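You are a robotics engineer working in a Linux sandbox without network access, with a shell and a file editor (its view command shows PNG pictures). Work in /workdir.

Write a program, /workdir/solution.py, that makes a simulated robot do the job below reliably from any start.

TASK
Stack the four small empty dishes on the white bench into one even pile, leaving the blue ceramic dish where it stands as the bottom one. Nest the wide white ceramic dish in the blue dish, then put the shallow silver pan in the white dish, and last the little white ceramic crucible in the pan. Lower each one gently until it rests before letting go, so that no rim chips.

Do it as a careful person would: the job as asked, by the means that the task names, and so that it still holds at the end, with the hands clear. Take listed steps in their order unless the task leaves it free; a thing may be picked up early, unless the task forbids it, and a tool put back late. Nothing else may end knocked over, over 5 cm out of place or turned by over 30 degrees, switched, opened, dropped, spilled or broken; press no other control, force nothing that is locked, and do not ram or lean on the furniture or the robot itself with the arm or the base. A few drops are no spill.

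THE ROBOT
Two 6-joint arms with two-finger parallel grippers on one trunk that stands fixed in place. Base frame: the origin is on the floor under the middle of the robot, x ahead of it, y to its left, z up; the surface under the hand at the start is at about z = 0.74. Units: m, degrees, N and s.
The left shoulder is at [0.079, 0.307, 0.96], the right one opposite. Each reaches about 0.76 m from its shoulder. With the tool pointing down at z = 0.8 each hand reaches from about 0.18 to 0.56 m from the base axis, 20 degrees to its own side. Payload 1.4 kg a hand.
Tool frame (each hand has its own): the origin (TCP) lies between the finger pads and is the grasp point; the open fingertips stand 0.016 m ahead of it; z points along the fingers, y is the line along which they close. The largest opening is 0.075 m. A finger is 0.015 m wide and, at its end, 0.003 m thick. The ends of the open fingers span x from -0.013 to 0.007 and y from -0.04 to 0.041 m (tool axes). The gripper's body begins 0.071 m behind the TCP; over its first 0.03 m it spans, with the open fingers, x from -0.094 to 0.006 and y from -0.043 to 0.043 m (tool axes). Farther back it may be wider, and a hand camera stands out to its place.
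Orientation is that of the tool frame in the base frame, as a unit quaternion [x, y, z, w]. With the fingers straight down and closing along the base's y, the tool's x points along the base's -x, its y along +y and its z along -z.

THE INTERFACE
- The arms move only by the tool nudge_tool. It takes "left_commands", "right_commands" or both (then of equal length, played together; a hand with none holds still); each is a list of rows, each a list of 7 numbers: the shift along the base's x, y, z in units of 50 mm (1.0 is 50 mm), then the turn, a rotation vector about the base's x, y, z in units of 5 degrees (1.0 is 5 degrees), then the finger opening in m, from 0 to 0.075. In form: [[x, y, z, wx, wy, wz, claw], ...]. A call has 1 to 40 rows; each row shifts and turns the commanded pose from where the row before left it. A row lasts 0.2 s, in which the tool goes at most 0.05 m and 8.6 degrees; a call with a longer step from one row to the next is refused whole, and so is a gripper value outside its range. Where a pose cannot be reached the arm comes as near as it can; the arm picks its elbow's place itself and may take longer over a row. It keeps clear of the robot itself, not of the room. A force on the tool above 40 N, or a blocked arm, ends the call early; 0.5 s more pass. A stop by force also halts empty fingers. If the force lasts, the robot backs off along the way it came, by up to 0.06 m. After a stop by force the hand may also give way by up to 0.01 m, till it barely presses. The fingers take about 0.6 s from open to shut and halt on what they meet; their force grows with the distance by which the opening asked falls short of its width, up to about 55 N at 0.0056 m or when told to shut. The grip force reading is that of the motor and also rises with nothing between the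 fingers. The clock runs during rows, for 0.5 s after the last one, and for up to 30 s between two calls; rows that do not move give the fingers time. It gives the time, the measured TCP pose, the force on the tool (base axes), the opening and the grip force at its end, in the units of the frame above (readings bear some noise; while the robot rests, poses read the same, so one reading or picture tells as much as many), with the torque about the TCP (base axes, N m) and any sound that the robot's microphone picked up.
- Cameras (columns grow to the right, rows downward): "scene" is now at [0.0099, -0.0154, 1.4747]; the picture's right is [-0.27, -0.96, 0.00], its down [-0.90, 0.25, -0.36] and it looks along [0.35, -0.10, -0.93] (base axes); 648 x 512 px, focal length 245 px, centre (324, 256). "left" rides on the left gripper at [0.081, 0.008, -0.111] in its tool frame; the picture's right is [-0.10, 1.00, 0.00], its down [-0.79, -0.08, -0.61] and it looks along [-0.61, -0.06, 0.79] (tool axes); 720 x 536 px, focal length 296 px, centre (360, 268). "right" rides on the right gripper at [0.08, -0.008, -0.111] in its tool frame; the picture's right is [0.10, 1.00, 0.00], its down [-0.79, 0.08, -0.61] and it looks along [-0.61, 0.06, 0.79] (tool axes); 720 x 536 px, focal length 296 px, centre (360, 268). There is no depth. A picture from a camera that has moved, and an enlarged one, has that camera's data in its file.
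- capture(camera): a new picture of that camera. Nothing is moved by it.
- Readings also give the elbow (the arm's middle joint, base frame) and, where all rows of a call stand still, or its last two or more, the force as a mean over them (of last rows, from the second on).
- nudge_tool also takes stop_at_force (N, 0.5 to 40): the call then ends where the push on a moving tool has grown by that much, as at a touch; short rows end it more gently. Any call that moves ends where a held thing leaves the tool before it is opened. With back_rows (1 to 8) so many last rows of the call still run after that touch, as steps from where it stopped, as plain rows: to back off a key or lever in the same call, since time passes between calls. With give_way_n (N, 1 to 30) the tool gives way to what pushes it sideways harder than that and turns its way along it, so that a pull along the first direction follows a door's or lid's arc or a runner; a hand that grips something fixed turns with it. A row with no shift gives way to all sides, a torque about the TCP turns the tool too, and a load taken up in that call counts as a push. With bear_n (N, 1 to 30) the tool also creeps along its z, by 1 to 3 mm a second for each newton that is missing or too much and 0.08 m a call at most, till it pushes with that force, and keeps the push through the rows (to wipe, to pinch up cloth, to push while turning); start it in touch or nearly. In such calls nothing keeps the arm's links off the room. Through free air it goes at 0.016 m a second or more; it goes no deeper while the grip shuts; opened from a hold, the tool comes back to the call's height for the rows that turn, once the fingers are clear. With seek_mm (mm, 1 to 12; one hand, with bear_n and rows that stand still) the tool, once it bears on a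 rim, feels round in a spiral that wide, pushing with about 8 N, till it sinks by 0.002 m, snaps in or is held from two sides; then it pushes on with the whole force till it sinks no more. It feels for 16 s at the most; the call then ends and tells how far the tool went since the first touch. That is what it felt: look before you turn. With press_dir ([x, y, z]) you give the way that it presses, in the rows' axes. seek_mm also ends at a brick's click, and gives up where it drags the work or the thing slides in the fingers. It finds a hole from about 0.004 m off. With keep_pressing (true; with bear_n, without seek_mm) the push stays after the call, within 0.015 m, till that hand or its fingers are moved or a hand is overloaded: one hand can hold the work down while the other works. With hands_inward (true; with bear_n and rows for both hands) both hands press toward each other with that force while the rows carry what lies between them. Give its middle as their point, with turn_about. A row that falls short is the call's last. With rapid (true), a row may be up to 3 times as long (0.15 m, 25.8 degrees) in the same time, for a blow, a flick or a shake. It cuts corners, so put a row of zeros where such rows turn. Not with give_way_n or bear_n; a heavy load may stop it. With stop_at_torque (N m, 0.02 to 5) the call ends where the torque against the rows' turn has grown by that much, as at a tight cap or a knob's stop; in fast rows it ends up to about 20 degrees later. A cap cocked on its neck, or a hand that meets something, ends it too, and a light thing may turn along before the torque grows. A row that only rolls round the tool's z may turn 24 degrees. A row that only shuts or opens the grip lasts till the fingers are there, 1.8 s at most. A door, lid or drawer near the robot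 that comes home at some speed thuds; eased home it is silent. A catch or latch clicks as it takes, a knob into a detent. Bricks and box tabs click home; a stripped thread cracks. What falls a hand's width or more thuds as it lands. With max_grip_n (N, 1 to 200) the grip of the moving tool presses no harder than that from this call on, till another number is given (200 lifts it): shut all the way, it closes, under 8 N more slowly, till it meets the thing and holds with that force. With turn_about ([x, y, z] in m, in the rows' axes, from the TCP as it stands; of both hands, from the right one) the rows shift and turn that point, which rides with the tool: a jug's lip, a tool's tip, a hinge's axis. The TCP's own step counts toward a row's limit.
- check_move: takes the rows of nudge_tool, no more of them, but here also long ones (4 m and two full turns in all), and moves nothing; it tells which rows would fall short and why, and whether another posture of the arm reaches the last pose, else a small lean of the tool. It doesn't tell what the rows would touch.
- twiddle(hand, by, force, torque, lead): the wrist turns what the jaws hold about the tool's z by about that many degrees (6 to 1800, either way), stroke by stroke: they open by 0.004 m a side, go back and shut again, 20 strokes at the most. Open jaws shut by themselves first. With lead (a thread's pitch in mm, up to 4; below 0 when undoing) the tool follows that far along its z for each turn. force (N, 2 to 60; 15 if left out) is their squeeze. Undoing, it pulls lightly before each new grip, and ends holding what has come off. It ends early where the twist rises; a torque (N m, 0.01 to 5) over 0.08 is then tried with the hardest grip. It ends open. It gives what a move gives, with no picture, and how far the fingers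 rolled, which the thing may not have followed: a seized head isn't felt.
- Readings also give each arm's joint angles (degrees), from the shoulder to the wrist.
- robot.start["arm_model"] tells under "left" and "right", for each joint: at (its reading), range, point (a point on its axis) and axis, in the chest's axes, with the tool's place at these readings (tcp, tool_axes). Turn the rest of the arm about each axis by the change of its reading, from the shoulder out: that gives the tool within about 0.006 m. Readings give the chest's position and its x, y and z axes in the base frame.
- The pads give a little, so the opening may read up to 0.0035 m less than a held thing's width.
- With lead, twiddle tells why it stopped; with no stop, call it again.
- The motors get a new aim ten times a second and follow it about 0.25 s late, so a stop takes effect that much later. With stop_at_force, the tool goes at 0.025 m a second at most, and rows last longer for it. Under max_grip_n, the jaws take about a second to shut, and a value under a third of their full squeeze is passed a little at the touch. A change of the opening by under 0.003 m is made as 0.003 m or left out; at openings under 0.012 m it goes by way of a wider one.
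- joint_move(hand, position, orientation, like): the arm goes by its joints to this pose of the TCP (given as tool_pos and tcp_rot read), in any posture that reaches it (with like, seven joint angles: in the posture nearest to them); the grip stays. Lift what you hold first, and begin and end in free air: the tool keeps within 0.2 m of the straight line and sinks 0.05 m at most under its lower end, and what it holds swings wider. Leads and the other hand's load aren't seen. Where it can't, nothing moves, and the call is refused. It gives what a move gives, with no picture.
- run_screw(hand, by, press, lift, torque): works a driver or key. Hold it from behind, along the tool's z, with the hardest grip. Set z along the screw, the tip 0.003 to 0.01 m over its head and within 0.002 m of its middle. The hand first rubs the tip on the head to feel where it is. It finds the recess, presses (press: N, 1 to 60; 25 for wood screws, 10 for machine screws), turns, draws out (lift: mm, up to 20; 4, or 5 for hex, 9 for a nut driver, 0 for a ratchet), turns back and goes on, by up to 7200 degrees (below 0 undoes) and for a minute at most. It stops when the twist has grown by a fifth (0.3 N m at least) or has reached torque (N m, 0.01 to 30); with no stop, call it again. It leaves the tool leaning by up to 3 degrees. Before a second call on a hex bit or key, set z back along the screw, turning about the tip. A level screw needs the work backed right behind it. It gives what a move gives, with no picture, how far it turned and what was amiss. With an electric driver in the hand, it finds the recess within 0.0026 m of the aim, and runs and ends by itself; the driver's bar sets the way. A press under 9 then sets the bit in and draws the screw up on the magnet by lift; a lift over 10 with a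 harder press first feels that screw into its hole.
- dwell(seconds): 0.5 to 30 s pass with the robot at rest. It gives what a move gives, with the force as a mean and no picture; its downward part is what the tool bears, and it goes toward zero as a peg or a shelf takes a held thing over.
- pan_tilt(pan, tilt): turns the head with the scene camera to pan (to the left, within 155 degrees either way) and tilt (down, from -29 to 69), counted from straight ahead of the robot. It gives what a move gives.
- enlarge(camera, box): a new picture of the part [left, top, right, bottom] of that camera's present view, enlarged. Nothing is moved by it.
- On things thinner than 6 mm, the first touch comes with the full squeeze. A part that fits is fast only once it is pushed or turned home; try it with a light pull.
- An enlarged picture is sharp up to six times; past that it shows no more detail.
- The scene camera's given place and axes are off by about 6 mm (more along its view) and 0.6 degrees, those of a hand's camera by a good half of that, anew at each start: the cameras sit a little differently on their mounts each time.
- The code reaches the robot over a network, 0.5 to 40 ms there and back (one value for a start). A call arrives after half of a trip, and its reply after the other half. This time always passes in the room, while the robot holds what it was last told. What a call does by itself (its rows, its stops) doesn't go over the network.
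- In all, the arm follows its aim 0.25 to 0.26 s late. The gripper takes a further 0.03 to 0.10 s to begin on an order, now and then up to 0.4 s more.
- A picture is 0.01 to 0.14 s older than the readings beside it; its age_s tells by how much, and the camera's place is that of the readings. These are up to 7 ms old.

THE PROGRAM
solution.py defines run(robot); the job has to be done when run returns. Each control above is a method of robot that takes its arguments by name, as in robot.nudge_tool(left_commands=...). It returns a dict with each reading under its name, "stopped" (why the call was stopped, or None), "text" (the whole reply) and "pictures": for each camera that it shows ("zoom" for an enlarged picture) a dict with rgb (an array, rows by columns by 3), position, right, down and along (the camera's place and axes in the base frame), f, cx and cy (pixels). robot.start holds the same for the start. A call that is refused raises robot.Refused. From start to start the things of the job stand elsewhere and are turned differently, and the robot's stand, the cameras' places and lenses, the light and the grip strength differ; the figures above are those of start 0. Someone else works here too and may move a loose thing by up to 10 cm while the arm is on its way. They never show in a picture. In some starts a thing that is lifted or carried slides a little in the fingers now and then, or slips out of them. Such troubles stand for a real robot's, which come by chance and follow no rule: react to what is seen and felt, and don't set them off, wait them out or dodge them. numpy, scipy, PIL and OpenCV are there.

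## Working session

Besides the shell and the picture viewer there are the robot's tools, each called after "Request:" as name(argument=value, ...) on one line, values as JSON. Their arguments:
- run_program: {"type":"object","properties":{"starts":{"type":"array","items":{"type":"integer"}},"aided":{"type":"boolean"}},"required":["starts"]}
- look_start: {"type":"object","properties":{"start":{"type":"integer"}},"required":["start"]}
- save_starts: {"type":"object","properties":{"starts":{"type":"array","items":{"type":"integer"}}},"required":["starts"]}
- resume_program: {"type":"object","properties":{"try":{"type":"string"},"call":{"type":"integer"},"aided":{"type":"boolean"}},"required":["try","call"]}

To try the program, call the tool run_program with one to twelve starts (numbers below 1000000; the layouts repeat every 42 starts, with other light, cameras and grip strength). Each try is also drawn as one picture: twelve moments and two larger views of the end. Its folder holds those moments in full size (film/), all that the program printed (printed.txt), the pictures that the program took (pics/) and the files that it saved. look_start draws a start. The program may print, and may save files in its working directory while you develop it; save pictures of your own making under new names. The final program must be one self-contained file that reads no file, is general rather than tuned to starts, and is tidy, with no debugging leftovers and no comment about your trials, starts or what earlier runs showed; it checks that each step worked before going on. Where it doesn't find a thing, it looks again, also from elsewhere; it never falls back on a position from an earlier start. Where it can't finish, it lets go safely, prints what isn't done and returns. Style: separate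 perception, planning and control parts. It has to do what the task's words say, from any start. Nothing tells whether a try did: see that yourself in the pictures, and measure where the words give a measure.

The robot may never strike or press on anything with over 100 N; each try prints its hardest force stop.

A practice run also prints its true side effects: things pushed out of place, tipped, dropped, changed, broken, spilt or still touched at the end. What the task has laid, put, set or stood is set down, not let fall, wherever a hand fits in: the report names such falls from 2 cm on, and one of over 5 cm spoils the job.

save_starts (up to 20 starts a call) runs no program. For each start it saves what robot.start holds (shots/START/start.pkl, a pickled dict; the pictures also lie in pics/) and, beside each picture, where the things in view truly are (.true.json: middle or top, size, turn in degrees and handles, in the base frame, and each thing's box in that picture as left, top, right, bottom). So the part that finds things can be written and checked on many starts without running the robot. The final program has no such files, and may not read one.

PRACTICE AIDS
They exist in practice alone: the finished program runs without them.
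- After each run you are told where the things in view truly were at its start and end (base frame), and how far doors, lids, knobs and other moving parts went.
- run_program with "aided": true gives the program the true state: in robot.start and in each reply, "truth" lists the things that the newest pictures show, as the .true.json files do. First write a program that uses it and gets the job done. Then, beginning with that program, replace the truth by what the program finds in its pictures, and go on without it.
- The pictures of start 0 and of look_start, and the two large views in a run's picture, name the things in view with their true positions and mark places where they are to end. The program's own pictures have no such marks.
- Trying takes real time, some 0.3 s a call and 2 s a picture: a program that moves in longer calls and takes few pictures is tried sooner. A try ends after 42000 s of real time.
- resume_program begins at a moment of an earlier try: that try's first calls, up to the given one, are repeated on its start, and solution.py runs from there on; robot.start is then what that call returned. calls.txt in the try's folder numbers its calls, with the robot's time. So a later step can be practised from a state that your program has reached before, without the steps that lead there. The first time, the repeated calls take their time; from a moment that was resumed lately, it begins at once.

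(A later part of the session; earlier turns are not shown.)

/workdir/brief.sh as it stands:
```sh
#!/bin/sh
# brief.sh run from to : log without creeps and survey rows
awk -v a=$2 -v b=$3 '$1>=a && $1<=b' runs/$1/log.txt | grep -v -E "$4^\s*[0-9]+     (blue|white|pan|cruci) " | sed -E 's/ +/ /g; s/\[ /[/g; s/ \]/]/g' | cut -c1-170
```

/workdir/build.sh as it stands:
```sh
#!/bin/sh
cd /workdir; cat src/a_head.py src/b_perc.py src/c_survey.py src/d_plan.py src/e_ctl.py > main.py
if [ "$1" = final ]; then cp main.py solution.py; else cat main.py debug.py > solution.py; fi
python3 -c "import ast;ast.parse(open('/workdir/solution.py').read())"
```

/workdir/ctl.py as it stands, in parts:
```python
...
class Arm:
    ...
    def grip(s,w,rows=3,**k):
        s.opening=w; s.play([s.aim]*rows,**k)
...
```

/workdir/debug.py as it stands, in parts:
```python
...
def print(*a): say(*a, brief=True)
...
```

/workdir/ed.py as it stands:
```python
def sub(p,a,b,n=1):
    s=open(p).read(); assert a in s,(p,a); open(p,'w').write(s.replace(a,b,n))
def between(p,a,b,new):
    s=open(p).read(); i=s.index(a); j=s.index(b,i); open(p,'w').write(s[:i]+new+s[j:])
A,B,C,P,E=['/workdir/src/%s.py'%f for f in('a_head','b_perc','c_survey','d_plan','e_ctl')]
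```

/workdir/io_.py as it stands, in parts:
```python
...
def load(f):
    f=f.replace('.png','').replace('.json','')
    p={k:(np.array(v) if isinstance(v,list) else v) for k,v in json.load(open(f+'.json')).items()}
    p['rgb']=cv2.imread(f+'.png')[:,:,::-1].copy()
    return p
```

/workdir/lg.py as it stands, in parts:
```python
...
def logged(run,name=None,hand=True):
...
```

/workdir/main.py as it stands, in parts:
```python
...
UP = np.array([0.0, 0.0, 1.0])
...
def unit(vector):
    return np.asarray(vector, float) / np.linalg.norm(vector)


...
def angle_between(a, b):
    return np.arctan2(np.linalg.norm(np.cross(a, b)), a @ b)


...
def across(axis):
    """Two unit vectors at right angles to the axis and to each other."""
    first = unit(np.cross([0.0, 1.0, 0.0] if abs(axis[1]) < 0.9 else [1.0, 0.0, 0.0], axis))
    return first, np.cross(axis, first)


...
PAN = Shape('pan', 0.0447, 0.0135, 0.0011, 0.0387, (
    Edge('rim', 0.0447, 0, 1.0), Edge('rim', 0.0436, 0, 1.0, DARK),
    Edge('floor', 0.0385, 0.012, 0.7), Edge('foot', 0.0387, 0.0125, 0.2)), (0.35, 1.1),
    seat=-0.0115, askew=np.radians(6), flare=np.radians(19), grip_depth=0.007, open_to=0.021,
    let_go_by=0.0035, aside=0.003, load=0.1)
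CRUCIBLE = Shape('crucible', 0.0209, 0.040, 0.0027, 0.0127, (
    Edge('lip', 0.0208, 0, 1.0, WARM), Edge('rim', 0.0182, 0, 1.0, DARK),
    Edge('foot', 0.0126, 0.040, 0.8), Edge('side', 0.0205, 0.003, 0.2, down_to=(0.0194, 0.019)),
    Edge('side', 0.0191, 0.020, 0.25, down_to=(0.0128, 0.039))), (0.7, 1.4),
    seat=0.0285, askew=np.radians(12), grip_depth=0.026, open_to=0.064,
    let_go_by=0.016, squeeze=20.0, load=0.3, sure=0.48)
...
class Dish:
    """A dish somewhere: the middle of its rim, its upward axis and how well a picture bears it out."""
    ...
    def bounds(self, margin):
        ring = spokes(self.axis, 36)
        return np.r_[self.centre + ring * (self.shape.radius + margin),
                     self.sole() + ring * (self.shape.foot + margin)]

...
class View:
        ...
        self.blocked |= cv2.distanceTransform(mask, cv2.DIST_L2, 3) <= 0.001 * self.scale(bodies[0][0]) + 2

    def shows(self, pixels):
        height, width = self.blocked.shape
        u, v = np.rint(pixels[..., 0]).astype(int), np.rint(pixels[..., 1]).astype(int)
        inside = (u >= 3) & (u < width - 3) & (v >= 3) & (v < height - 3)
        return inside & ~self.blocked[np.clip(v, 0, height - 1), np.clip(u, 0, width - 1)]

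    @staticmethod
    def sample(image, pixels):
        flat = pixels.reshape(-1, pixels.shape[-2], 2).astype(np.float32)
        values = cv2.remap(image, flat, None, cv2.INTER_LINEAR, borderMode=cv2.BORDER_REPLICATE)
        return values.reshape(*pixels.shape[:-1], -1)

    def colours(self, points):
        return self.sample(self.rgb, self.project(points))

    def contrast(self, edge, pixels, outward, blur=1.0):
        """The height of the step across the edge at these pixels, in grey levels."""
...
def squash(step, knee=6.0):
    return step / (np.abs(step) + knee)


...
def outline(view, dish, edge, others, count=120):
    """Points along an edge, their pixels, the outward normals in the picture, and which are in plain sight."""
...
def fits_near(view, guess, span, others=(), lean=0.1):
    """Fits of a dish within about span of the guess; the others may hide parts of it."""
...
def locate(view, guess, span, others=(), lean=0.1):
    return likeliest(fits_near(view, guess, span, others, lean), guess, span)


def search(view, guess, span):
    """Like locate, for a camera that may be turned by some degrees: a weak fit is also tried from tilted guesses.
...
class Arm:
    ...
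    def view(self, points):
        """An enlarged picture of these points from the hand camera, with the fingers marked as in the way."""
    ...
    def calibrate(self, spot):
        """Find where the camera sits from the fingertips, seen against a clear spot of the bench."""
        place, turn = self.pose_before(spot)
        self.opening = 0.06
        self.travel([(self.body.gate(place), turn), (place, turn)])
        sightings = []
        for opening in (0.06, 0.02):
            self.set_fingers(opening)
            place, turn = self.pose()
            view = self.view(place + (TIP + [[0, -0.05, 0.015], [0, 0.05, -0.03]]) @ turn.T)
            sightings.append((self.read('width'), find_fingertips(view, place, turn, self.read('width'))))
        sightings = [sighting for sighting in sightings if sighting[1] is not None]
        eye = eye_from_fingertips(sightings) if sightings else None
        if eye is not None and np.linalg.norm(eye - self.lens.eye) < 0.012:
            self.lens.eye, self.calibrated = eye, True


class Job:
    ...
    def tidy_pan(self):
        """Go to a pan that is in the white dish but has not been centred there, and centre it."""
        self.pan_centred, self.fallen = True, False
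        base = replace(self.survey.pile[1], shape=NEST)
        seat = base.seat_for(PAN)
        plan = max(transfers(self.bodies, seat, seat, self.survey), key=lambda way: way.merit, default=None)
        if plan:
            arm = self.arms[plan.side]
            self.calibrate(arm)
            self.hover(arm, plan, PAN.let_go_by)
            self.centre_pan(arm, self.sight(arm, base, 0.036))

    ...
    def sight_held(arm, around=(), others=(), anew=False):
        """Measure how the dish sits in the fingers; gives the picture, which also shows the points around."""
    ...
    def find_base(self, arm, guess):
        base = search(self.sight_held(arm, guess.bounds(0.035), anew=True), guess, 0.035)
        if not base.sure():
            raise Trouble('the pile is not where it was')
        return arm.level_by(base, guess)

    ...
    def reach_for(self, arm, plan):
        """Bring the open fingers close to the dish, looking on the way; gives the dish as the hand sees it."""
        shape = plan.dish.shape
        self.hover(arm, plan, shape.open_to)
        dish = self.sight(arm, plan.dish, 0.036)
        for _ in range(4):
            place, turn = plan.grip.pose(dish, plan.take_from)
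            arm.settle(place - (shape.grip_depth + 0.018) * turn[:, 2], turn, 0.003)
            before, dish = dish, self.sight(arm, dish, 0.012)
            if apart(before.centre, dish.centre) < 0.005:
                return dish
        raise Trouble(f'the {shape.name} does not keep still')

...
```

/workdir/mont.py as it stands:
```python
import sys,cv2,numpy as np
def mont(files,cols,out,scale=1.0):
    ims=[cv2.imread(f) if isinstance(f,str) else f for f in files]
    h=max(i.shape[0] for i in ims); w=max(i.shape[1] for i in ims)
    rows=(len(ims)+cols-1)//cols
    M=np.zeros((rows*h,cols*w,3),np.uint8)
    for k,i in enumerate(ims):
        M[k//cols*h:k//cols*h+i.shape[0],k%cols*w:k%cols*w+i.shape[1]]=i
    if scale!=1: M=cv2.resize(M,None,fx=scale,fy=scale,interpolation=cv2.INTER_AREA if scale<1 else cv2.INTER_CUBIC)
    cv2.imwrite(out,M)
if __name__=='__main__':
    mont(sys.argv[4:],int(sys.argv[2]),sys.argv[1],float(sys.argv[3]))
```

```bash
cd /workdir && PYTHONPATH=/workdir python3 - <<'EOF'
from ed import *
sub(E,'np.linalg.norm(eye - self.lens.eye) < 0.012:','np.linalg.norm(eye - self.lens.eye) < 0.013 * len(sightings):')
EOF
./build.sh; cat > t43.py <<'EOF'
import pickle,glob,re
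from main import *
np.set_printoptions(precision=1,suppress=True,linewidth=200)
rows=[]
for f in sorted(glob.glob('runs/0[234]*/log.pkl')):
    if int(f[5:8])<25: continue
    for e in pickle.load(open(f,'rb')):
        if e['kind']=='locate' and e['span']>0.034 and e['lean']==.1 and e['fit'][2]>0.5:
            g,ga=e['guess']; c,a,s=e['fit']; sight=unit(g-e['eye']); u,v=across(sight)
            d=c-g
            rows.append((f[5:-8],e['n'],e['name'][:5],np.array([d@u,d@v,d@sight,d[2]])*1000,np.degrees(angle_between(a,ga)),abs((e['eye']-c)@a-(e['eye']-g)@ga)*1000,s))
M=np.array([r[3] for r in rows]); print(len(rows),'std',M.std(0),'mean',M.mean(0))
for k,name in enumerate(['u','v','sight','z']):
    o=np.argsort(-np.abs(M[:,k]))[:8]; print(name,[(rows[i][0],rows[i][2],round(M[i,k])) for i in o])
for k,name in ((4,'tilt'),(5,'height')):
    o=sorted(rows,key=lambda r:-r[k])[:8]; print(name,[(r[0],r[2],round(r[k],1)) for r in o])
EOF
python3 t43.py
```

```text
632 std [10.7 10.5  9.2 10.5] mean [-2.9  0.2 -0.4  2.4]
u [('040_start73', 'cruci', -37), ('041_start84', 'cruci', 33), ('034_start62', 'cruci', -32), ('034_start62', 'cruci', -32), ('034_start56', 'cruci', -31), ('034_start63', 'white', 31), ('034_start56', 'cruci', -30), ('034_start56', 'cruci', -30)]
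v [('042_start90', 'cruci', 43), ('042_start90', 'cruci', 39), ('040_start73', 'cruci', -35), ('025_start48', 'white', 30), ('034_start56', 'cruci', -30), ('032_start35', 'white', 30), ('034_start56', 'cruci', -30), ('041_start77', 'white', 30)]
sight [('034_start62', 'cruci', -55), ('034_start62', 'cruci', -54), ('042_start90', 'cruci', 41), ('042_start92', 'cruci', 35), ('041_start84', 'cruci', -33), ('034_start56', 'cruci', -29), ('042_start92', 'cruci', 28), ('032_start29', 'pan', 27)]
z [('034_start62', 'cruci', 53), ('034_start62', 'cruci', 53), ('034_start56', 'cruci', 37), ('034_start56', 'cruci', 36), ('034_start56', 'cruci', 36), ('034_start56', 'cruci', 36), ('034_start56', 'cruci', 35), ('034_start56', 'cruci', 35)]
tilt [('032_start29', 'pan', np.float64(14.3)), ('032_start29', 'pan', np.float64(14.1)), ('034_start62', 'cruci', np.float64(11.2)), ('042_start92', 'cruci', np.float64(10.9)), ('042_start92', 'cruci', np.float64(10.4)), ('031_start19', 'white', np.float64(9.2)), ('034_start62', 'cruci', np.float64(8.8)), ('031_start19', 'white', np.float64(8.3))]
height [('034_start62', 'cruci', np.float64(85.4)), ('034_start62', 'cruci', np.float64(67.7)), ('034_start56', 'cruci', np.float64(59.9)), ('034_start56', 'cruci', np.float64(59.1)), ('034_start56', 'cruci', np.float64(59.0)), ('034_start56', 'cruci', np.float64(58.8)), ('034_start56', 'cruci', np.float64(58.7)), ('034_start56', 'cruci', np.float64(58.7))]
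```

```bash
cd /workdir && cat >> t43.py <<'EOF'
print()
for nm in ('white','blue ','pan','cruci'):
    S=[r for r in rows if r[2]==nm and r[6]>0.6 and int(r[0][:3])>=39 and int(r[0][:3])!=42]
    M=np.array([[*r[3],r[4],r[5]] for r in S]); print(nm,len(S),'rms',np.sqrt((M**2).mean(0)),'max',np.abs(M).max(0))
EOF
python3 t43.py | tail -4; grep -h 'Looking again' runs/0{39,40,41}*/log.txt runs/043*/printed.txt | sed -E 's/^ *[0-9]+ //; s/stopped in row [0-9]+//' | cut -c1-90 | sort | uniq -c | sort -rn
```

```text
white 49 rms [7.4 9.3 4.8 3.5 2.  3. ] max [23.  29.7 12.7 10.9  4.   8.4]
blue  29 rms [6.7 6.4 5.1 2.4 1.2 2.3] max [23.7 14.4 13.3  6.9  3.5  7.5]
pan 30 rms [ 8.6 11.2  4.8  8.   3.3  4.2] max [25.6 25.3  9.4 18.4  6.6  9.2]
cruci 32 rms [12.  10.9  8.8  6.1  2.7  1.9] max [37.2 35.4 33.1 13.2  7.7  4.7]
      8 Looking again: the crucible is not where it was.
      7 Looking again: the pan is not in the fingers.
      6 Looking again: the right arm stopped:  (right hand): the held thing left the tool; the com
      5 Looking again: the pan does not come to rest.
      4 Looking again: the pan is not where it was.
      2 Looking again: the left arm stopped:  (left hand): the held thing left the tool; the comma
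      1 Looking again: the white dish does not go down into its seat.
      1 Looking again: the fingers do not get round the crucible.
      1 Looking again: a pose is out of reach of the right arm.
```

```bash
cd /workdir && PYTHONPATH=/workdir python3 - <<'EOF'
from ed import *
sub(E,'''    @staticmethod
    def sight(arm, guess, span):''','''    def span(self, shape):
        """How far off its surveyed place a dish is looked for at work on this one; farther after two mishaps."""
        return 0.05 if sum(failed.dish.shape is shape for failed in self.mishaps) > 1 else 0.036

    @staticmethod
    def sight(arm, guess, span):''')
sub(E,'''        base = search(self.sight_held(arm, guess.bounds(0.035), anew=True), guess, 0.035)
''','''        span = self.span(arm.grip.dish.shape)
        base = search(self.sight_held(arm, guess.bounds(span), anew=True), guess, span)
''')
sub(E,'dish = self.sight(arm, plan.dish, 0.036)','dish = self.sight(arm, plan.dish, self.span(shape))')
sub(E,'self.sight(arm, base, 0.036)','self.sight(arm, base, self.span(PAN))')
EOF
./build.sh
```

```text
(no output)
```

Request:
run_program(starts=[1022,1013,1015], aided=true)

```text
start 1022: the program ran to its end; ended at 483 s after 223 calls; force stops 3, the hardest at 40 N; side effects: none; picture: runs/045_start1022/film.png
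truly, at the start (base frame, m): etching dish middle [0.461, 0.237, 0.755], turned 17.0 degrees; rinsing dish middle [0.552, 0.035, 0.76], turned 164.0 degrees; weighing pan middle [0.54, -0.151, 0.748], turned 45.0 degrees; crucible middle [0.484, 0.414, 0.76], turned -90.0 degrees; lower grip lever middle [0.642, -0.181, 0.872], turned to 0.0 degrees (shut 0.0, open 55.0); belt tension lever middle [0.742, 0.305, 0.944], turned to -0.0 degrees (shut 0.0, open 40.0)
truly, at the end (base frame, m): etching dish middle [0.55, 0.036, 0.781], turned -9.0 degrees; rinsing dish middle [0.55, 0.036, 0.76], turned 165.0 degrees; weighing pan middle [0.551, 0.034, 0.777], turned 57.0 degrees; crucible middle [0.55, 0.034, 0.794], turned -114.0 degrees; crosshead down button middle [0.562, -0.693, 0.998], slid to -0.0 (shut 0.0, open 0.004); crosshead up button middle [0.562, -0.693, 1.04], slid to -0.0 (shut 0.0, open 0.004); tensile test button middle [0.562, -0.693, 0.945], slid to -0.0 (shut 0.0, open 0.004)
truly, parts that move: lower grip lever turns from 0 (shut) to 55 (open) degrees: 0 at the start, 0 to 0 on the way, 0 at the end; belt tension lever turns from 0 (shut) to 40 (open) degrees: -0 at the start, -0 to -0 on the way, -0 at the end; crosshead down button slides from 0 (shut) to 4 (open) mm: -0 at the start, -0 to -0 on the way, -0 at the end; tensile test button slides from 0 (shut) to 4 (open) mm: -0 at the start, -0 to -0 on the way, -0 at the end; belt sander power switch turns from 0 (shut) to 24 (open) degrees: -0 at the start, -0 to -0 on the way, -0 at the end; sanding disc turns from 0 (shut) to 360 (open) degrees: 0 at the start, 0 to 0 on the way, 0 at the end; lower left grip jaw slides from 0 (shut) to 3 (open) mm: 0 at the start, 0 to 0 on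 the way, 0 at the end; lower right grip jaw slides from 0 (shut) to 3 (open) mm: 0 at the start, 0 to 0 on the way, 0 at the end
112 Looking again: the crucible is not where it was.
120 Looking again: the crucible is not where it was.
130 Looking again: something holds up the left hand.
139 Looking again: the left arm stopped: stopped in row 12 (left hand): the force on the tool passed its limit at 40 N (the readings are from after the stop); the commanded pose is now the measured one.
148 Looking again: the left arm stopped: stopped in row 9 (left hand): the force on the tool passed its limit at 40 N (the readings are from after the stop); the commanded pose is now the measured one.
158 Looking again: the left arm stopped: stopped in row 4 (left hand): the force on the tool passed its limit at 40 N (the readings are from after the stop); the commanded pose is now the measured one.
170 Looking again: the crucible is not where it was.
223 The four dishes are in one even pile.
223 END off [ 0  0 16] [ 1 -2  4] [ 0 -2 34]

start 1013: the program ran to its end; ended at 251 s after 163 calls; force stops 0; side effects: none; picture: runs/045_start1013/film.png
truly, at the start (base frame, m): etching dish middle [0.574, 0.094, 0.755], turned 172.0 degrees; rinsing dish middle [0.483, -0.101, 0.76], turned 27.0 degrees; weighing pan middle [0.559, -0.324, 0.748], turned -130.0 degrees; crucible middle [0.446, 0.24, 0.76], turned 62.0 degrees; lower grip lever middle [0.692, -0.281, 0.872], turned to 0.0 degrees (shut 0.0, open 55.0)
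truly, at the end (base frame, m): etching dish middle [0.482, -0.102, 0.779], turned 153.0 degrees; rinsing dish middle [0.482, -0.102, 0.76], turned 27.0 degrees; weighing pan middle [0.484, -0.101, 0.775], turned -84.0 degrees; crucible middle [0.482, -0.102, 0.792], turned 26.0 degrees
truly, parts that move: lower grip lever turns from 0 (shut) to 55 (open) degrees: 0 at the start, 0 to 0 on the way, 0 at the end; sanding disc turns from 0 (shut) to 360 (open) degrees: 0 at the start, 0 to 0 on the way, 0 at the end; belt sander power switch turns from 0 (shut) to 24 (open) degrees: -0 at the start, -0 to -0 on the way, -0 at the end; belt tension lever turns from 0 (shut) to 40 (open) degrees: -0 at the start, -0 to -0 on the way, -0 at the end; lower left grip jaw slides from 0 (shut) to 3 (open) mm: 0 at the start, 0 to 0 on the way, 0 at the end; lower right grip jaw slides from 0 (shut) to 3 (open) mm: 0 at the start, 0 to 0 on the way, 0 at the end; upper left grip jaw slides from 0 (shut) to 3 (open) mm: 0 at the start, 0 to 0 on the way, 0 at the end; upper grip lever turns from 0 (shut) to 55 (open) degrees: 0 at the start, 0 to 0 on the way, 0 at the end
 62 Looking again: the pan is not where it was.
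163 The four dishes are in one even pile.
163 END off [ 0  0 14] [2 1 2] [ 0  0 32]

start 1015: the program ran to its end; ended at 311 s after 206 calls; force stops 0; side effects: none; picture: runs/045_start1015/film.png
truly, at the start (base frame, m): etching dish middle [0.543, 0.028, 0.755], turned 170.0 degrees; rinsing dish middle [0.553, -0.147, 0.76], turned -154.0 degrees; weighing pan middle [0.42, -0.301, 0.748], turned 36.0 degrees; crucible middle [0.566, 0.23, 0.76], turned -91.0 degrees; lower grip lever middle [0.642, -0.231, 0.872], turned to 0.0 degrees (shut 0.0, open 55.0); sanding disc middle [0.685, 0.445, 0.965], turned to 0.0 degrees (shut 0.0, open 360.0); upper left grip jaw middle [0.688, -0.314, 0.995], slid to 0.0 (shut 0.0, open 0.003); upper right grip jaw middle [0.688, -0.345, 0.995], slid to 0.0 (shut 0.0, open 0.003); upper grip lever middle [0.642, -0.428, 0.922], turned to 0.0 degrees (shut 0.0, open 55.0)
truly, at the end (base frame, m): etching dish middle [0.551, -0.148, 0.782], turned 143.0 degrees; rinsing dish middle [0.55, -0.148, 0.76], turned -154.0 degrees; weighing pan middle [0.552, -0.148, 0.778], turned 67.0 degrees; crucible middle [0.555, -0.146, 0.795], turned -91.0 degrees; upper grip lever middle [0.642, -0.428, 0.922], turned to 0.0 degrees (shut 0.0, open 55.0)
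truly, parts that move: lower grip lever turns from 0 (shut) to 55 (open) degrees: 0 at the start, 0 to 0 on the way, 0 at the end; sanding disc turns from 0 (shut) to 360 (open) degrees: 0 at the start, 0 to 0 on the way, 0 at the end; upper left grip jaw slides from 0 (shut) to 3 (open) mm: 0 at the start, 0 to 0 on the way, 0 at the end; upper right grip jaw slides from 0 (shut) to 3 (open) mm: 0 at the start, 0 to 0 on the way, 0 at the end; upper grip lever turns from 0 (shut) to 55 (open) degrees: 0 at the start, 0 to 0 on the way, 0 at the end; lower left grip jaw slides from 0 (shut) to 3 (open) mm: 0 at the start, 0 to 0 on the way, 0 at the end; lower right grip jaw slides from 0 (shut) to 3 (open) mm: 0 at the start, 0 to 0 on the way, 0 at the end; test speed dial turns from 0 (shut) to 240 (open) degrees: 120 at the start, 120 to 120 on the way, 120 at the end
133 PLAN crucible left 0.90 [-28.   0.] [0. 0.] RELAY [452.  -8. 780.]
206 The four dishes are in one even pile.
206 END off [ 1  0 17] [2 0 5] [ 5  2 35]
```

```bash
cd /workdir && ./brief.sh 045_start1022 100 182 'zzzz|' | cut -c1-190; grep -A5 SURVEY runs/045_start1022/log.txt | grep cruci; ls runs/045_start1022/f1[0-8]*cru.jpg
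```

```text
100 fit white 0.55 [550.7 32.9 795.9] moved [0.2 0.1 -0.3] tilt [-1.6 -0.8] T[550. 36. 781.] foot 0.764 tilt 1
100 follow white 0.56 moved [0. -0. 0.]
100 fit pan 0.73 [552.7 31.4 783.8] moved [1.9 -1.5 -0.9] tilt [-1.9 -0.8] T[552. 34. 777.] foot 0.768 tilt 1
100 panlook 0.56 0.73 rel [2.2 -1.3 -12.4] true [2. -2. -12.2] tips [-28.1 -6.6 -3.6]
101 creep z 793.8 err [1.6 -0.8 0.1] [-0.1 -0.1 -0.] F [5.5, 2.8, -1.3] w 0.0085
102 fit white 0.54 [550.6 32.7 795.4] moved [0.1 -0. -0.8] tilt [-1.7 -0.7] T[550. 36. 781.] foot 0.764 tilt 1
102 follow white 0.54 moved [-0. -0.1 -0.6]
102 fit pan 0.72 [552.3 31.4 783.4] moved [1.5 -1.4 -0.8] tilt [-2. -0.7] T[551. 34. 777.] foot 0.768 tilt 1
102 panlook 0.54 0.72 rel [1.8 -1.2 -12.3] true [1. -2. -12.2] tips [-28.3 -6.2 -3.5]
103 creep z 815.4 err [-0.2 0.5 1.6] [-0.1 0. 0.2] F [-8.9, -8.4, -0.1] w 0.0085
105 travel lead [-0.1 0.4 -0.5 0. 0.1 0.3] q [-39 -8 107 80 90 -40] off [0.1 0.2 -0.7 0.4 0.1 -0.1]
110 fit white 0.70 [559.8 38.6 798.3] moved [-2.3 -0.2 2.8] tilt [-1.9 -0.2] T[550. 36. 781.] foot 0.764 tilt 1
110 fit pan 0.55 [561.6 37.5 785.5] moved [-0.3 -1.3 1.5] tilt [-2.1 -0.7] T[551. 34. 777.] foot 0.768 tilt 2
110 fit cruci 0.37 [551.1 13.3 803.7] moved [-11.6 -24.3 -8.8] tilt [-1.3 -0.9] T[484. 414. 760.] foot 0.74 tilt 0
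110 SURVEY pile 3
110 PLAN crucible left 0.60 [-38. 0.] [0. 0.] 
111 travel lead [-0.2 1.2 -0.8 -0.7 -0.6 -0.4] q [-21 15 127 3 78 -16] off [0.2 0.3 -0.3 0.3 0. 0.2]
112 srch cruci 0.48 [547.2 422. 794.6] moved [49. 2.9 14.6] tilt [1.8 -0.9] T[484. 414. 760.] foot 0.74 tilt 0
112 Looking again: the crucible is not where it was.
113 travel lead [-0.1 0.1 -0.3 0.3 0.1 -0.6] q [-39 -8 107 80 90 -39] off [0.2 0.3 -0.3 0.3 0. 0.2]
118 fit white 0.69 [559.3 39.9 798.1] moved [-2.1 -0.2 2.6] tilt [-2. -0.2] T[550. 36. 781.] foot 0.764 tilt 1
118 fit pan 0.55 [561.2 38.8 785.] moved [-0.1 -1.3 1.] tilt [-2.2 -0.6] T[551. 34. 777.] foot 0.768 tilt 2
118 fit cruci 0.38 [537.3 14.9 820.9] moved [-24.5 -23.9 8.4] tilt [-1.4 -2.1] T[484. 414. 760.] foot 0.74 tilt 0
118 SURVEY pile 3
118 PLAN crucible left 0.39 [-38. 0.] [0. 0.] 
119 travel lead [-0. 1.2 -1.1 -0.3 -0.4 -0.3] q [-21 15 127 2 78 -17] off [0.2 0.3 -0.3 0.3 0. 0.2]
120 srch cruci 0.46 [536.6 422.6 797.4] moved [39.2 2.1 17.4] tilt [2.1 0.4] T[484. 414. 760.] foot 0.74 tilt 0
120 Looking again: the crucible is not where it was.
121 travel lead [-0.3 0.4 -0.4 -0.1 0.4 -0.7] q [-39 -8 107 80 90 -39] off [0.2 0.3 -0.3 0.3 0. 0.2]
126 fit white 0.70 [558.5 41.2 797.6] moved [-1.7 -0.1 2.1] tilt [-1.8 -0.3] T[550. 36. 781.] foot 0.764 tilt 1
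126 fit pan 0.55 [560.5 40.1 784.6] moved [0.4 -1.3 0.6] tilt [-2.1 -0.6] T[551. 34. 777.] foot 0.768 tilt 2
126 fit cruci 0.36 [540.9 16.4 815.5] moved [-20. -23.7 3.] tilt [-1.8 -1.] T[484. 414. 760.] foot 0.74 tilt 0
126 SURVEY pile 3
126 PLAN crucible left 0.25 [-38. 0.] [0. 0.] 
127 travel lead [-0. 0.8 -0.7 -0.7 -0.3 -0.3] q [-21 15 127 3 77 -17] off [0.2 0.3 -0.3 0.3 0. 0.2]
128 srch cruci 0.48 [540.6 417.8 796.3] moved [43.6 -4. 16.3] tilt [2.2 -4.2] T[484. 414. 760.] foot 0.74 tilt 0
129 creep z 808.0 err [-19.8 1.7 3.4] [-0.1 3.3 2.2] F [-21.7, -4.8, 7.3] w 0.0633
130 creep z 808.3 err [-20.3 1.8 3.7] [0. 4. 2.2] F [-27.8, -6.3, 13.4] w 0.0632
130 Looking again: something holds up the left hand.
131 travel lead [0.6 0.6 -0.1 -0.3 0.4 0.6] q [-40 -8 107 81 90 -40] off [0.2 0.3 -0.3 0.3 0. 0.2]
136 fit white 0.69 [559.7 38.6 798.4] moved [-2.4 -0.2 2.9] tilt [-2. -0.1] T[550. 36. 781.] foot 0.764 tilt 1
136 fit pan 0.56 [561.6 37.4 785.5] moved [-0.4 -1.4 1.5] tilt [-2.1 -0.7] T[551. 34. 777.] foot 0.768 tilt 2
136 fit cruci 0.37 [550.8 13.3 805.2] moved [-11.9 -24.2 -7.3] tilt [-0.4 -0.3] T[484. 414. 760.] foot 0.74 tilt 0
136 SURVEY pile 3
136 PLAN crucible left 0.02 [-38. 0.] [0. 0.] 
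137 travel lead [0.1 0.9 -0.8 -0.4 -0.2 -0.2] q [-21 15 127 2 78 -17] off [0.2 0.3 -0.3 0.3 0. 0.2]
138 srch cruci 0.52 [564.2 419.9 788.4] moved [66. 0.7 8.4] tilt [2.8 6.8] T[484. 414. 760.] foot 0.74 tilt 0
139 STOP stopped in row 12 (left hand): the force on the tool passed its limit at 40 N (the readings are from after the stop); the commanded pose is now the measured one
139 Looking again: the left arm stopped: stopped in row 12 (left hand): the force on the tool passed its limit at 40 N (the readings are from after the stop); the command
140 travel lead [0. 0.1 -0.3 1.3 1.8 0.5] q [-39 -8 107 79 88 -40] off [0.2 0.3 -0.3 0.3 0. 0.2]
145 fit white 0.69 [559.2 40. 798.] moved [-2. -0.2 2.5] tilt [-2. -0.2] T[550. 36. 781.] foot 0.764 tilt 1
145 fit pan 0.56 [561.1 38.9 785.1] moved [-0. -1.3 1.1] tilt [-2.2 -0.5] T[551. 34. 777.] foot 0.768 tilt 2
145 fit cruci 0.36 [551.9 14.7 802.8] moved [-10. -24.2 -9.7] tilt [-1.3 -1.3] T[484. 414. 760.] foot 0.74 tilt 0
145 SURVEY pile 3
145 PLAN crucible left 0.01 [-38. 0.] [0. 0.] 
146 travel lead [-0.1 0.2 -0.7 1.9 0.7 0.3] q [-21 16 127 0 76 -17] off [0.2 0.3 -0.3 0.3 0. 0.2]
147 srch cruci 0.52 [543.3 417.5 794.6] moved [45.8 -3.3 14.6] tilt [2.4 -4.4] T[484. 414. 760.] foot 0.74 tilt 0
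148 STOP stopped in row 9 (left hand): the force on the tool passed its limit at 40 N (the readings are from after the stop); the commanded pose is now the measured one
148 Looking again: the left arm stopped: stopped in row 9 (left hand): the force on the tool passed its limit at 40 N (the readings are from after the stop); the commande
149 travel lead [-0.5 0.4 -1.1 0.7 0.4 -0.4] q [-39 -8 108 80 90 -39] off [0.2 0.3 -0.3 0.3 0. 0.2]
154 fit white 0.69 [558.4 41.2 797.9] moved [-1.9 -0.1 2.4] tilt [-1.8 -0.3] T[550. 36. 781.] foot 0.764 tilt 1
154 fit pan 0.55 [560.2 40. 785.] moved [-0. -1.3 1.] tilt [-1.9 -0.7] T[551. 34. 777.] foot 0.768 tilt 2
154 fit cruci 0.37 [541.5 16.3 814.7] moved [-19.5 -23.8 2.2] tilt [-1.7 -1.3] T[484. 414. 760.] foot 0.74 tilt 0
154 SURVEY pile 3
154 PLAN crucible left 0.00 [-38. 0.] [0. 0.] 
155 travel lead [-0.2 -0.1 -0.1 -0.5 -0.4 -0.1] q [-21 16 126 3 77 -17] off [0.2 0.3 -0.3 0.3 0. 0.2]
156 srch cruci 0.50 [543.1 421.2 794.9] moved [46.2 -0.7 14.9] tilt [2. -4.5] T[484. 414. 760.] foot 0.74 tilt 0
157 creep z 808.9 err [-26.8 1.7 4.2] [-0. 5.1 2.1] F [-28.6, -6.4, 11.0] w 0.0632
158 STOP stopped in row 4 (left hand): the force on the tool passed its limit at 40 N (the readings are from after the stop); the commanded pose is now the measured one
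158 Looking again: the left arm stopped: stopped in row 4 (left hand): the force on the tool passed its limit at 40 N (the readings are from after the stop); the commande
159 travel lead [-0.7 0.5 -0.9 1.4 1.5 -0.3] q [-39 -8 108 79 89 -39] off [0.4 1.7 -0.8 -2.3 -1.1 -0.3]
164 fit white 0.70 [560.3 38.7 797.8] moved [-1.8 -0.1 2.3] tilt [-1.9 -0.1] T[550. 36. 781.] foot 0.764 tilt 1
164 fit pan 0.55 [561.5 37.4 785.5] moved [-0.5 -1.4 1.5] tilt [-2.1 -0.7] T[551. 34. 777.] foot 0.768 tilt 2
164 fit cruci 0.35 [564.5 13. 804.1] moved [1.8 -24.5 -8.4] tilt [0.3 0.5] T[484. 414. 760.] foot 0.74 tilt 0
164 SURVEY pile 3
164 PLAN crucible left 0.00 [-38. 0.] [0. 0.] 
165 travel lead [-0.4 -0.1 -1. 1.9 0.3 -0.1] q [-21 16 127 0 77 -17] off [0.4 1.7 -0.8 -2.3 -1.1 -0.3]
166 srch cruci 0.48 [529.4 420.3 798.2] moved [31.2 1.2 18.2] tilt [1.7 -0.1] T[484. 414. 760.] foot 0.74 tilt 0
167 creep z 805.4 err [-5.9 -5. 0.7] [-0.6 0. -1.2] F [-28.8, -7.0, 12.3] w 0.0631
168 creep z 806.2 err [-7.3 -4.6 1.5] [-0.6 1.1 -0.8] F [-31.2, -8.5, 13.7] w 0.0628
169 creep z 806.9 err [-8.5 -4.8 2.2] [-0.8 1.7 -0.6] F [-34.5, -10.6, 14.4] w 0.0627
170 fit cruci 0.42 [525.2 422.4 790.] moved [-5.3 2.1 10.] tilt [6.4 -2.5] T[484. 414. 760.] foot 0.74 tilt 0
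170 Looking again: the crucible is not where it was.
171 travel lead [-0.5 0.5 -0.6 0.9 1.5 0.2] q [-39 -8 108 80 88 -39] off [0.3 2.3 -1.9 -2.3 -0.1 0.3]
176 fit white 0.69 [558.9 39.9 798.5] moved [-2.4 -0.2 3.] tilt [-2. -0.2] T[550. 36. 781.] foot 0.764 tilt 1
176 fit pan 0.55 [561.2 38.7 784.9] moved [-0. -1.4 0.9] tilt [-2.2 -0.7] T[551. 34. 777.] foot 0.768 tilt 2
176 fit cruci 0.34 [549. 61.1 814.4] moved [-12.9 22.3 1.9] tilt [-0.2 -0.1] T[484. 414. 760.] foot 0.74 tilt 0
176 SURVEY pile 3
176 PLAN crucible left 0.00 [-28. 0.] [0. -24.] 
177 travel lead [-0.1 -0.1 -0.7 1.7 0.8 0.4] q [-18 24 110 18 81 -17] off [0.3 2.3 -1.9 -2.3 -0.1 0.3]
178 srch cruci 0.69 [484.6 411.6 774.8] moved [-13. -9.1 -5.2] tilt [1.2 0.8] T[484. 414. 760.] foot 0.74 tilt 0
179 creep z 793.9 err [12.8 -2.2 -15.4] [-0.4 -1.7 -0.9] F [-0.6, 0.4, 2.3] w 0.0634
180 creep z 810.3 err [14.4 3.3 1.] [0.2 -2.2 -0.2] F [0.7, -0.3, -1.9] w 0.0634
181 creep z 810.1 err [9.8 0.8 0.8] [0.1 -1.6 -0.3] F [3.7, 1.9, -1.5] w 0.0634
182 fit cruci 0.64 [485.9 412.7 780.6] moved [-0.1 0.2 0.6] tilt [-0.1 -0.4] T[484. 414. 760.] foot 0.74 tilt 0
  7     cruci 0.65 [497.4 420.6 780. ] 0.0 T[484. 414. 760.] foot 0.74 tilt 0
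 48     cruci 0.64 [496.9 421.9 780. ] 0.0 T[484. 414. 760.] foot 0.74 tilt 0
110     cruci 0.64 [498.2 419.2 780. ] 0.0 T[484. 414. 760.] foot 0.74 tilt 0
110 PLAN crucible left 0.60 [-38.   0.] [0. 0.] 
118     cruci 0.64 [497.4 420.5 780. ] 0.0 T[484. 414. 760.] foot 0.74 tilt 0
118 PLAN crucible left 0.39 [-38.   0.] [0. 0.] 
126     cruci 0.64 [496.9 421.8 780. ] 0.0 T[484. 414. 760.] foot 0.74 tilt 0
126 PLAN crucible left 0.25 [-38.   0.] [0. 0.] 
136     cruci 0.64 [498.2 419.2 780. ] 0.0 T[484. 414. 760.] foot 0.74 tilt 0
136 PLAN crucible left 0.02 [-38.   0.] [0. 0.] 
145     cruci 0.65 [497.4 420.7 780. ] 0.0 T[484. 414. 760.] foot 0.74 tilt 0
145 PLAN crucible left 0.01 [-38.   0.] [0. 0.] 
154     cruci 0.64 [496.9 421.9 780. ] 0.0 T[484. 414. 760.] foot 0.74 tilt 0
154 PLAN crucible left 0.00 [-38.   0.] [0. 0.] 
164     cruci 0.64 [498.2 419.1 780. ] 0.0 T[484. 414. 760.] foot 0.74 tilt 0
164 PLAN crucible left 0.00 [-38.   0.] [0. 0.] 
176     cruci 0.65 [497.6 420.7 780. ] 0.0 T[484. 414. 760.] foot 0.74 tilt 0
176 PLAN crucible left 0.00 [-28.   0.] [  0. -24.] 
223     cruci 0.69 [560.5  40.1 812.5] 0.0 T[550.  34. 794.] foot 0.773 tilt 1
runs/045_start1022/f110_cru.jpg
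runs/045_start1022/f112_cru.jpg
runs/045_start1022/f118_cru.jpg
runs/045_start1022/f120_cru.jpg
runs/045_start1022/f126_cru.jpg
runs/045_start1022/f128_cru.jpg
runs/045_start1022/f136_cru.jpg
runs/045_start1022/f138_cru.jpg
runs/045_start1022/f145_cru.jpg
runs/045_start1022/f147_cru.jpg
runs/045_start1022/f154_cru.jpg
runs/045_start1022/f156_cru.jpg
runs/045_start1022/f164_cru.jpg
runs/045_start1022/f166_cru.jpg
runs/045_start1022/f170_cru.jpg
runs/045_start1022/f176_cru.jpg
runs/045_start1022/f178_cru.jpg
runs/045_start1022/f182_cru.jpg
runs/045_start1022/f185_cru.jpg
runs/045_start1022/f189_cru.jpg
```

```bash
cd /workdir && P=runs/045_start1022 && python3 mont.py v/m.png 3 0.6 $P/f112_cru.jpg $P/f128_cru.jpg $P/f138_cru.jpg $P/f166_cru.jpg $P/f170_cru.jpg $P/f178_cru.jpg
```

```text
(no output)
```

View /workdir/v/m.png

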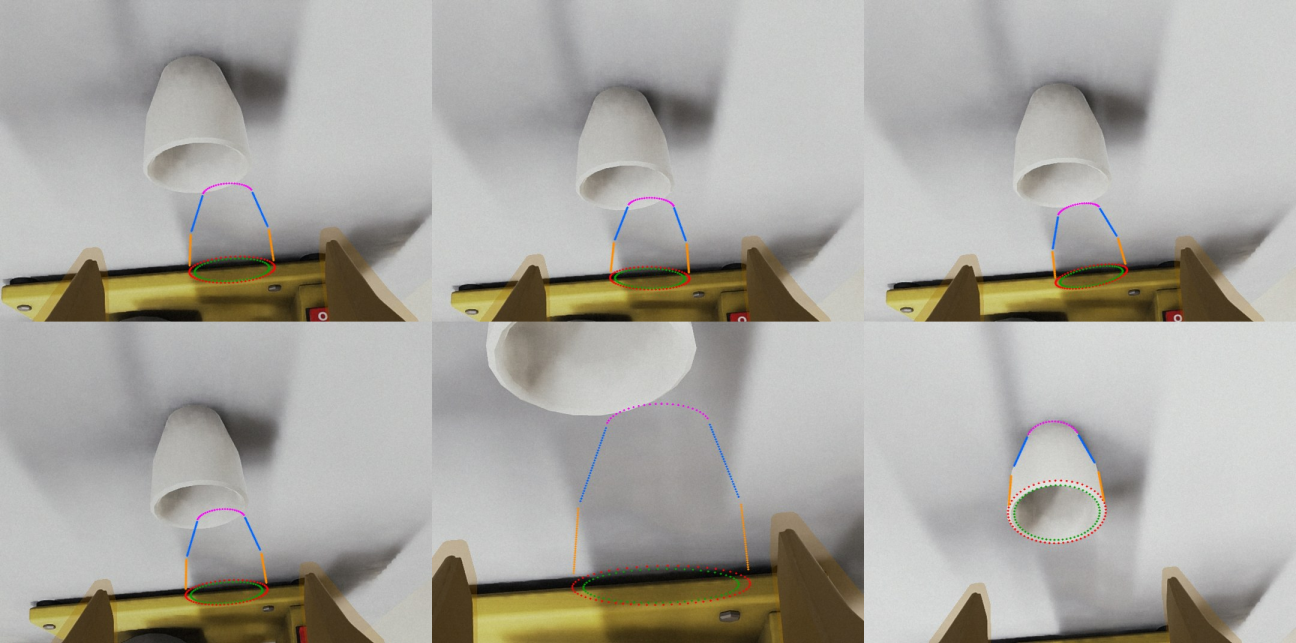

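```bash
cd /workdir && cat t39.py; cat lg.py | head -40
```

```text
# replay wide hand searches
import pickle,glob,sys,os,numpy as np
from t9 import *
from multiprocessing import Pool
SH={s.name:s for s in(*PILE,NEST)}
def one(run):
    try: log=pickle.load(open(run+'/log.pkl','rb'))
    except Exception: return []
    ns=[e['n'] for e in log if e['kind']=='call' and e['name']=='enlarge']; fs=sorted(glob.glob(run+'/pics/*_zoom.png'))
    if len(ns)!=len(fs): return []
    F=dict(zip(ns,fs)); by={}; out=[]
    for e in log:
        if e['kind']=='locate' and e['span'] in(.035,.036) and e['lean']==.1 and e['n'] in F: by.setdefault((e['n'],e['name']),[]).append(e)
    for (n,name),es in by.items():
        e=es[0]; v=View(load(F[n])); v.eye,v.axes=e['eye'],e['axes']; v.blocked=np.unpackbits(e['blocked'])[:v.blocked.size].reshape(v.blocked.shape).astype(bool)
        old=max((x['fit'] for x in es),key=lambda f:f[2]); g=Dish(SH[name],*e['guess']); d=search(v,g,e['span'])
        out.append((np.linalg.norm(d.centre-old[0])>.003 or d.score<old[2]-.03,f'{run[5:]} {n} {name[:9]} old {old[2]:.2f} {(old[0]-g.centre)*1e3} new {d.score:.2f} {(d.centre-g.centre)*1e3} tilt {np.degrees(d.tilt()):.0f} guess {np.degrees(g.tilt()):.0f}'))
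    return out
if __name__=='__main__':
    np.set_printoptions(precision=0)
    res=sum(Pool(2).map(one,[r for r in sorted(glob.glob('runs/0*_start*')) if r[5:8] in sys.argv[1].split(',')],1),[])
    print(len(res)); [print(t) for b,t in res if b]
import pickle,glob,cv2,numpy as np,main
from main import *
SH={s.name:s for s in (*PILE,NEST)}
def logged(run,name=None,hand=True):
    calls=[l.split() for l in open(f'runs/{run}/calls.txt') if l[0].isdigit()]
    ns=[int(c[0]) for c in calls if c[3]=='enlarge']; files=sorted(glob.glob(f'runs/{run}/pics/*_zoom.png'))
    assert len(ns)==len(files),(run,len(ns),len(files))
    F=dict(zip(ns,files))
    for e in pickle.load(open(f'runs/{run}/log.pkl','rb')):
        if e['kind']!='locate' or (name and e['name']!=name) or (e['eye'][2]<1.3)!=hand: continue
        rgb=cv2.imread(F[e['n']])[:,:,::-1]
        v=View(dict(rgb=rgb,position=e['eye'],right=e['axes'][0],down=e['axes'][1],along=e['axes'][2],f=e['f'],cx=e['middle'][0]+.5,cy=e['middle'][1]+.5))
        v.blocked=np.unpackbits(e['blocked'])[:v.blocked.size].reshape(v.blocked.shape).astype(bool)
        s=SH[e['name']]
        yield e,v,Dish(s,*e['guess']),Dish(s,*e['fit'])
def draw(view,dishes):
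    img=view.rgb.astype(np.uint8)[:,:,::-1].copy()
    for d in dishes:
        for e,col in zip(d.shape.edges,[(0,0,255),(0,160,0),(255,0,255),(0,140,255),(255,100,0),(0,0,0)]):
            _,uv,_,seen=outline(view,d,e,[o for o in dishes if o is not d],60)
            for p in uv[seen&view.shows(uv)]: cv2.circle(img,tuple(np.rint(p*16).astype(int)),20,col,-1,cv2.LINE_AA,4)
    return img
```

```bash
cd /workdir && cat > t44.py <<'EOF'
from lg import *
np.set_printoptions(precision=2,suppress=True,linewidth=200)
def parts(view,dish):
    out=[]
    for edge in dish.shape.edges:
        _, pixels, normals, seen = outline(view, dish, edge, ())
        seen &= view.shows(pixels)
        near = pixels + np.array([-1.0, 0.0, 1.0])[:, None, None] * normals
        step = ndimage.uniform_filter1d(view.contrast(edge, near, normals), 3, axis=1, mode='wrap').max(0)
        out.append(squash(np.maximum(step, 0))[seen].mean())
    return np.array(out)
for e,v,g,fit in logged('045_start1022','crucible'):
    if e['span']<.03: continue
    t=np.array(e['truth']['crucible']['centre'])+[0,0,.02]
    tr=locate(v,Dish(CRUCIBLE,t,UP),.012)
    print(e['n'],'chosen %.2f'%fit.score,parts(v,fit),'near truth %.2f'%tr.score,(tr.centre-g.centre)*1e3,parts(v,tr),'elev',np.degrees(np.arcsin(unit(v.eye-fit.centre)@fit.axis)).round(),np.degrees(np.arcsin(unit(v.eye-tr.centre)@tr.axis)).round())
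    print('    cands',[(round(f.score,2),((f.centre-g.centre)*1e3).round().astype(int).tolist()) for f in fits_near(v,g,e['span'])])
EOF
python3 t44.py
```

```text
112 chosen 0.48 [0.65 0.52 0.31 0.35 0.18] near truth 0.57 [-13.13  -6.83  -6.54] [0.54 0.52 0.74 0.66 0.87] elev 17.0 29.0
    cands [(np.float64(0.22), [0, 1, 4]), (np.float64(0.5), [60, 0, 11]), (np.float64(0.48), [49, 3, 15]), (np.float64(0.45), [52, 10, 14]), (np.float64(0.44), [41, 16, 17]), (np.float64(0.46), [57, -18, 12]), (np.float64(0.47), [46, -25, 16])]
120 chosen 0.46 [0.65 0.53 0.19 0.39 0.19] near truth 0.56 [-12.38  -8.33  -6.8 ] [0.55 0.51 0.72 0.63 0.85] elev 17.0 28.0
    cands [(np.float64(0.23), [-2, -1, 6]), (np.float64(0.47), [49, 1, 14]), (np.float64(0.48), [62, 0, 10]), (np.float64(0.46), [65, -12, 9]), (np.float64(0.44), [43, -9, 16]), (np.float64(0.45), [49, 13, 14]), (np.float64(0.43), [44, 14, 16])]
128 chosen 0.48 [0.69 0.56 0.23 0.28 0.19] near truth 0.57 [-11.79  -9.76  -6.42] [0.57 0.54 0.63 0.63 0.86] elev 16.0 28.0
    cands [(np.float64(0.25), [0, -1, 5]), (np.float64(0.5), [67, -12, 9]), (np.float64(0.5), [69, -5, 8]), (np.float64(0.51), [61, -12, 11]), (np.float64(0.47), [23, -4, 23]), (np.float64(0.49), [26, 1, 23]), (np.float64(0.49), [42, -12, 17])]
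138 chosen 0.52 [0.68 0.55 0.47 0.41 0.21] near truth 0.58 [-12.94  -7.    -6.66] [0.56 0.55 0.69 0.68 0.87] elev 16.0 28.0
    cands [(np.float64(0.24), [-1, 1, 5]), (np.float64(0.51), [69, -9, 7]), (np.float64(0.51), [61, -9, 10]), (np.float64(0.51), [60, -9, 10]), (np.float64(0.49), [47, 2, 15]), (np.float64(0.48), [36, 2, 18]), (np.float64(0.52), [68, 0, 7])]
147 chosen 0.52 [0.72 0.6  0.25 0.26 0.24] near truth 0.60 [-12.28  -8.46  -6.46] [0.61 0.56 0.65 0.7  0.88] elev 16.0 28.0
    cands [(np.float64(0.25), [-1, 0, 4]), (np.float64(0.54), [70, -3, 6]), (np.float64(0.54), [69, -3, 7]), (np.float64(0.49), [31, -6, 20]), (np.float64(0.51), [21, -4, 23]), (np.float64(0.52), [26, 2, 21]), (np.float64(0.51), [53, -36, 13])]
156 chosen 0.50 [0.68 0.56 0.27 0.38 0.21] near truth 0.59 [-11.65  -9.8   -6.38] [0.58 0.55 0.68 0.66 0.87] elev 17.0 28.0
    cands [(np.float64(0.25), [4, -1, 3]), (np.float64(0.5), [71, -11, 7]), (np.float64(0.51), [69, -2, 7]), (np.float64(0.5), [63, -2, 10]), (np.float64(0.49), [48, 0, 15]), (np.float64(0.49), [58, -11, 11]), (np.float64(0.49), [31, 1, 20])]
166 chosen 0.48 [0.65 0.55 0.24 0.31 0.21] near truth 0.57 [-13.02  -6.53  -6.62] [0.55 0.54 0.62 0.66 0.87] elev 17.0 28.0
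    cands [(np.float64(0.24), [-5, 2, 6]), (np.float64(0.5), [66, -8, 7]), (np.float64(0.5), [20, 3, 22]), (np.float64(0.48), [44, 2, 14]), (np.float64(0.48), [48, -8, 13]), (np.float64(0.49), [18, -9, 23]), (np.float64(0.48), [33, -8, 18])]
178 chosen 0.69 [0.74 0.65 0.69 0.86 0.89] near truth 0.69 [-13.    -9.07  -5.14] [0.74 0.65 0.69 0.86 0.89] elev 38.0 38.0
    cands [(np.float64(0.2), [-5, -3, 3]), (np.float64(0.69), [-13, -9, -5]), (np.float64(0.44), [71, -2, 12]), (np.float64(0.38), [74, 19, 9]), (np.float64(0.44), [61, -1, 16]), (np.float64(0.38), [69, 13, 12]), (np.float64(0.37), [59, 15, 16])]
```

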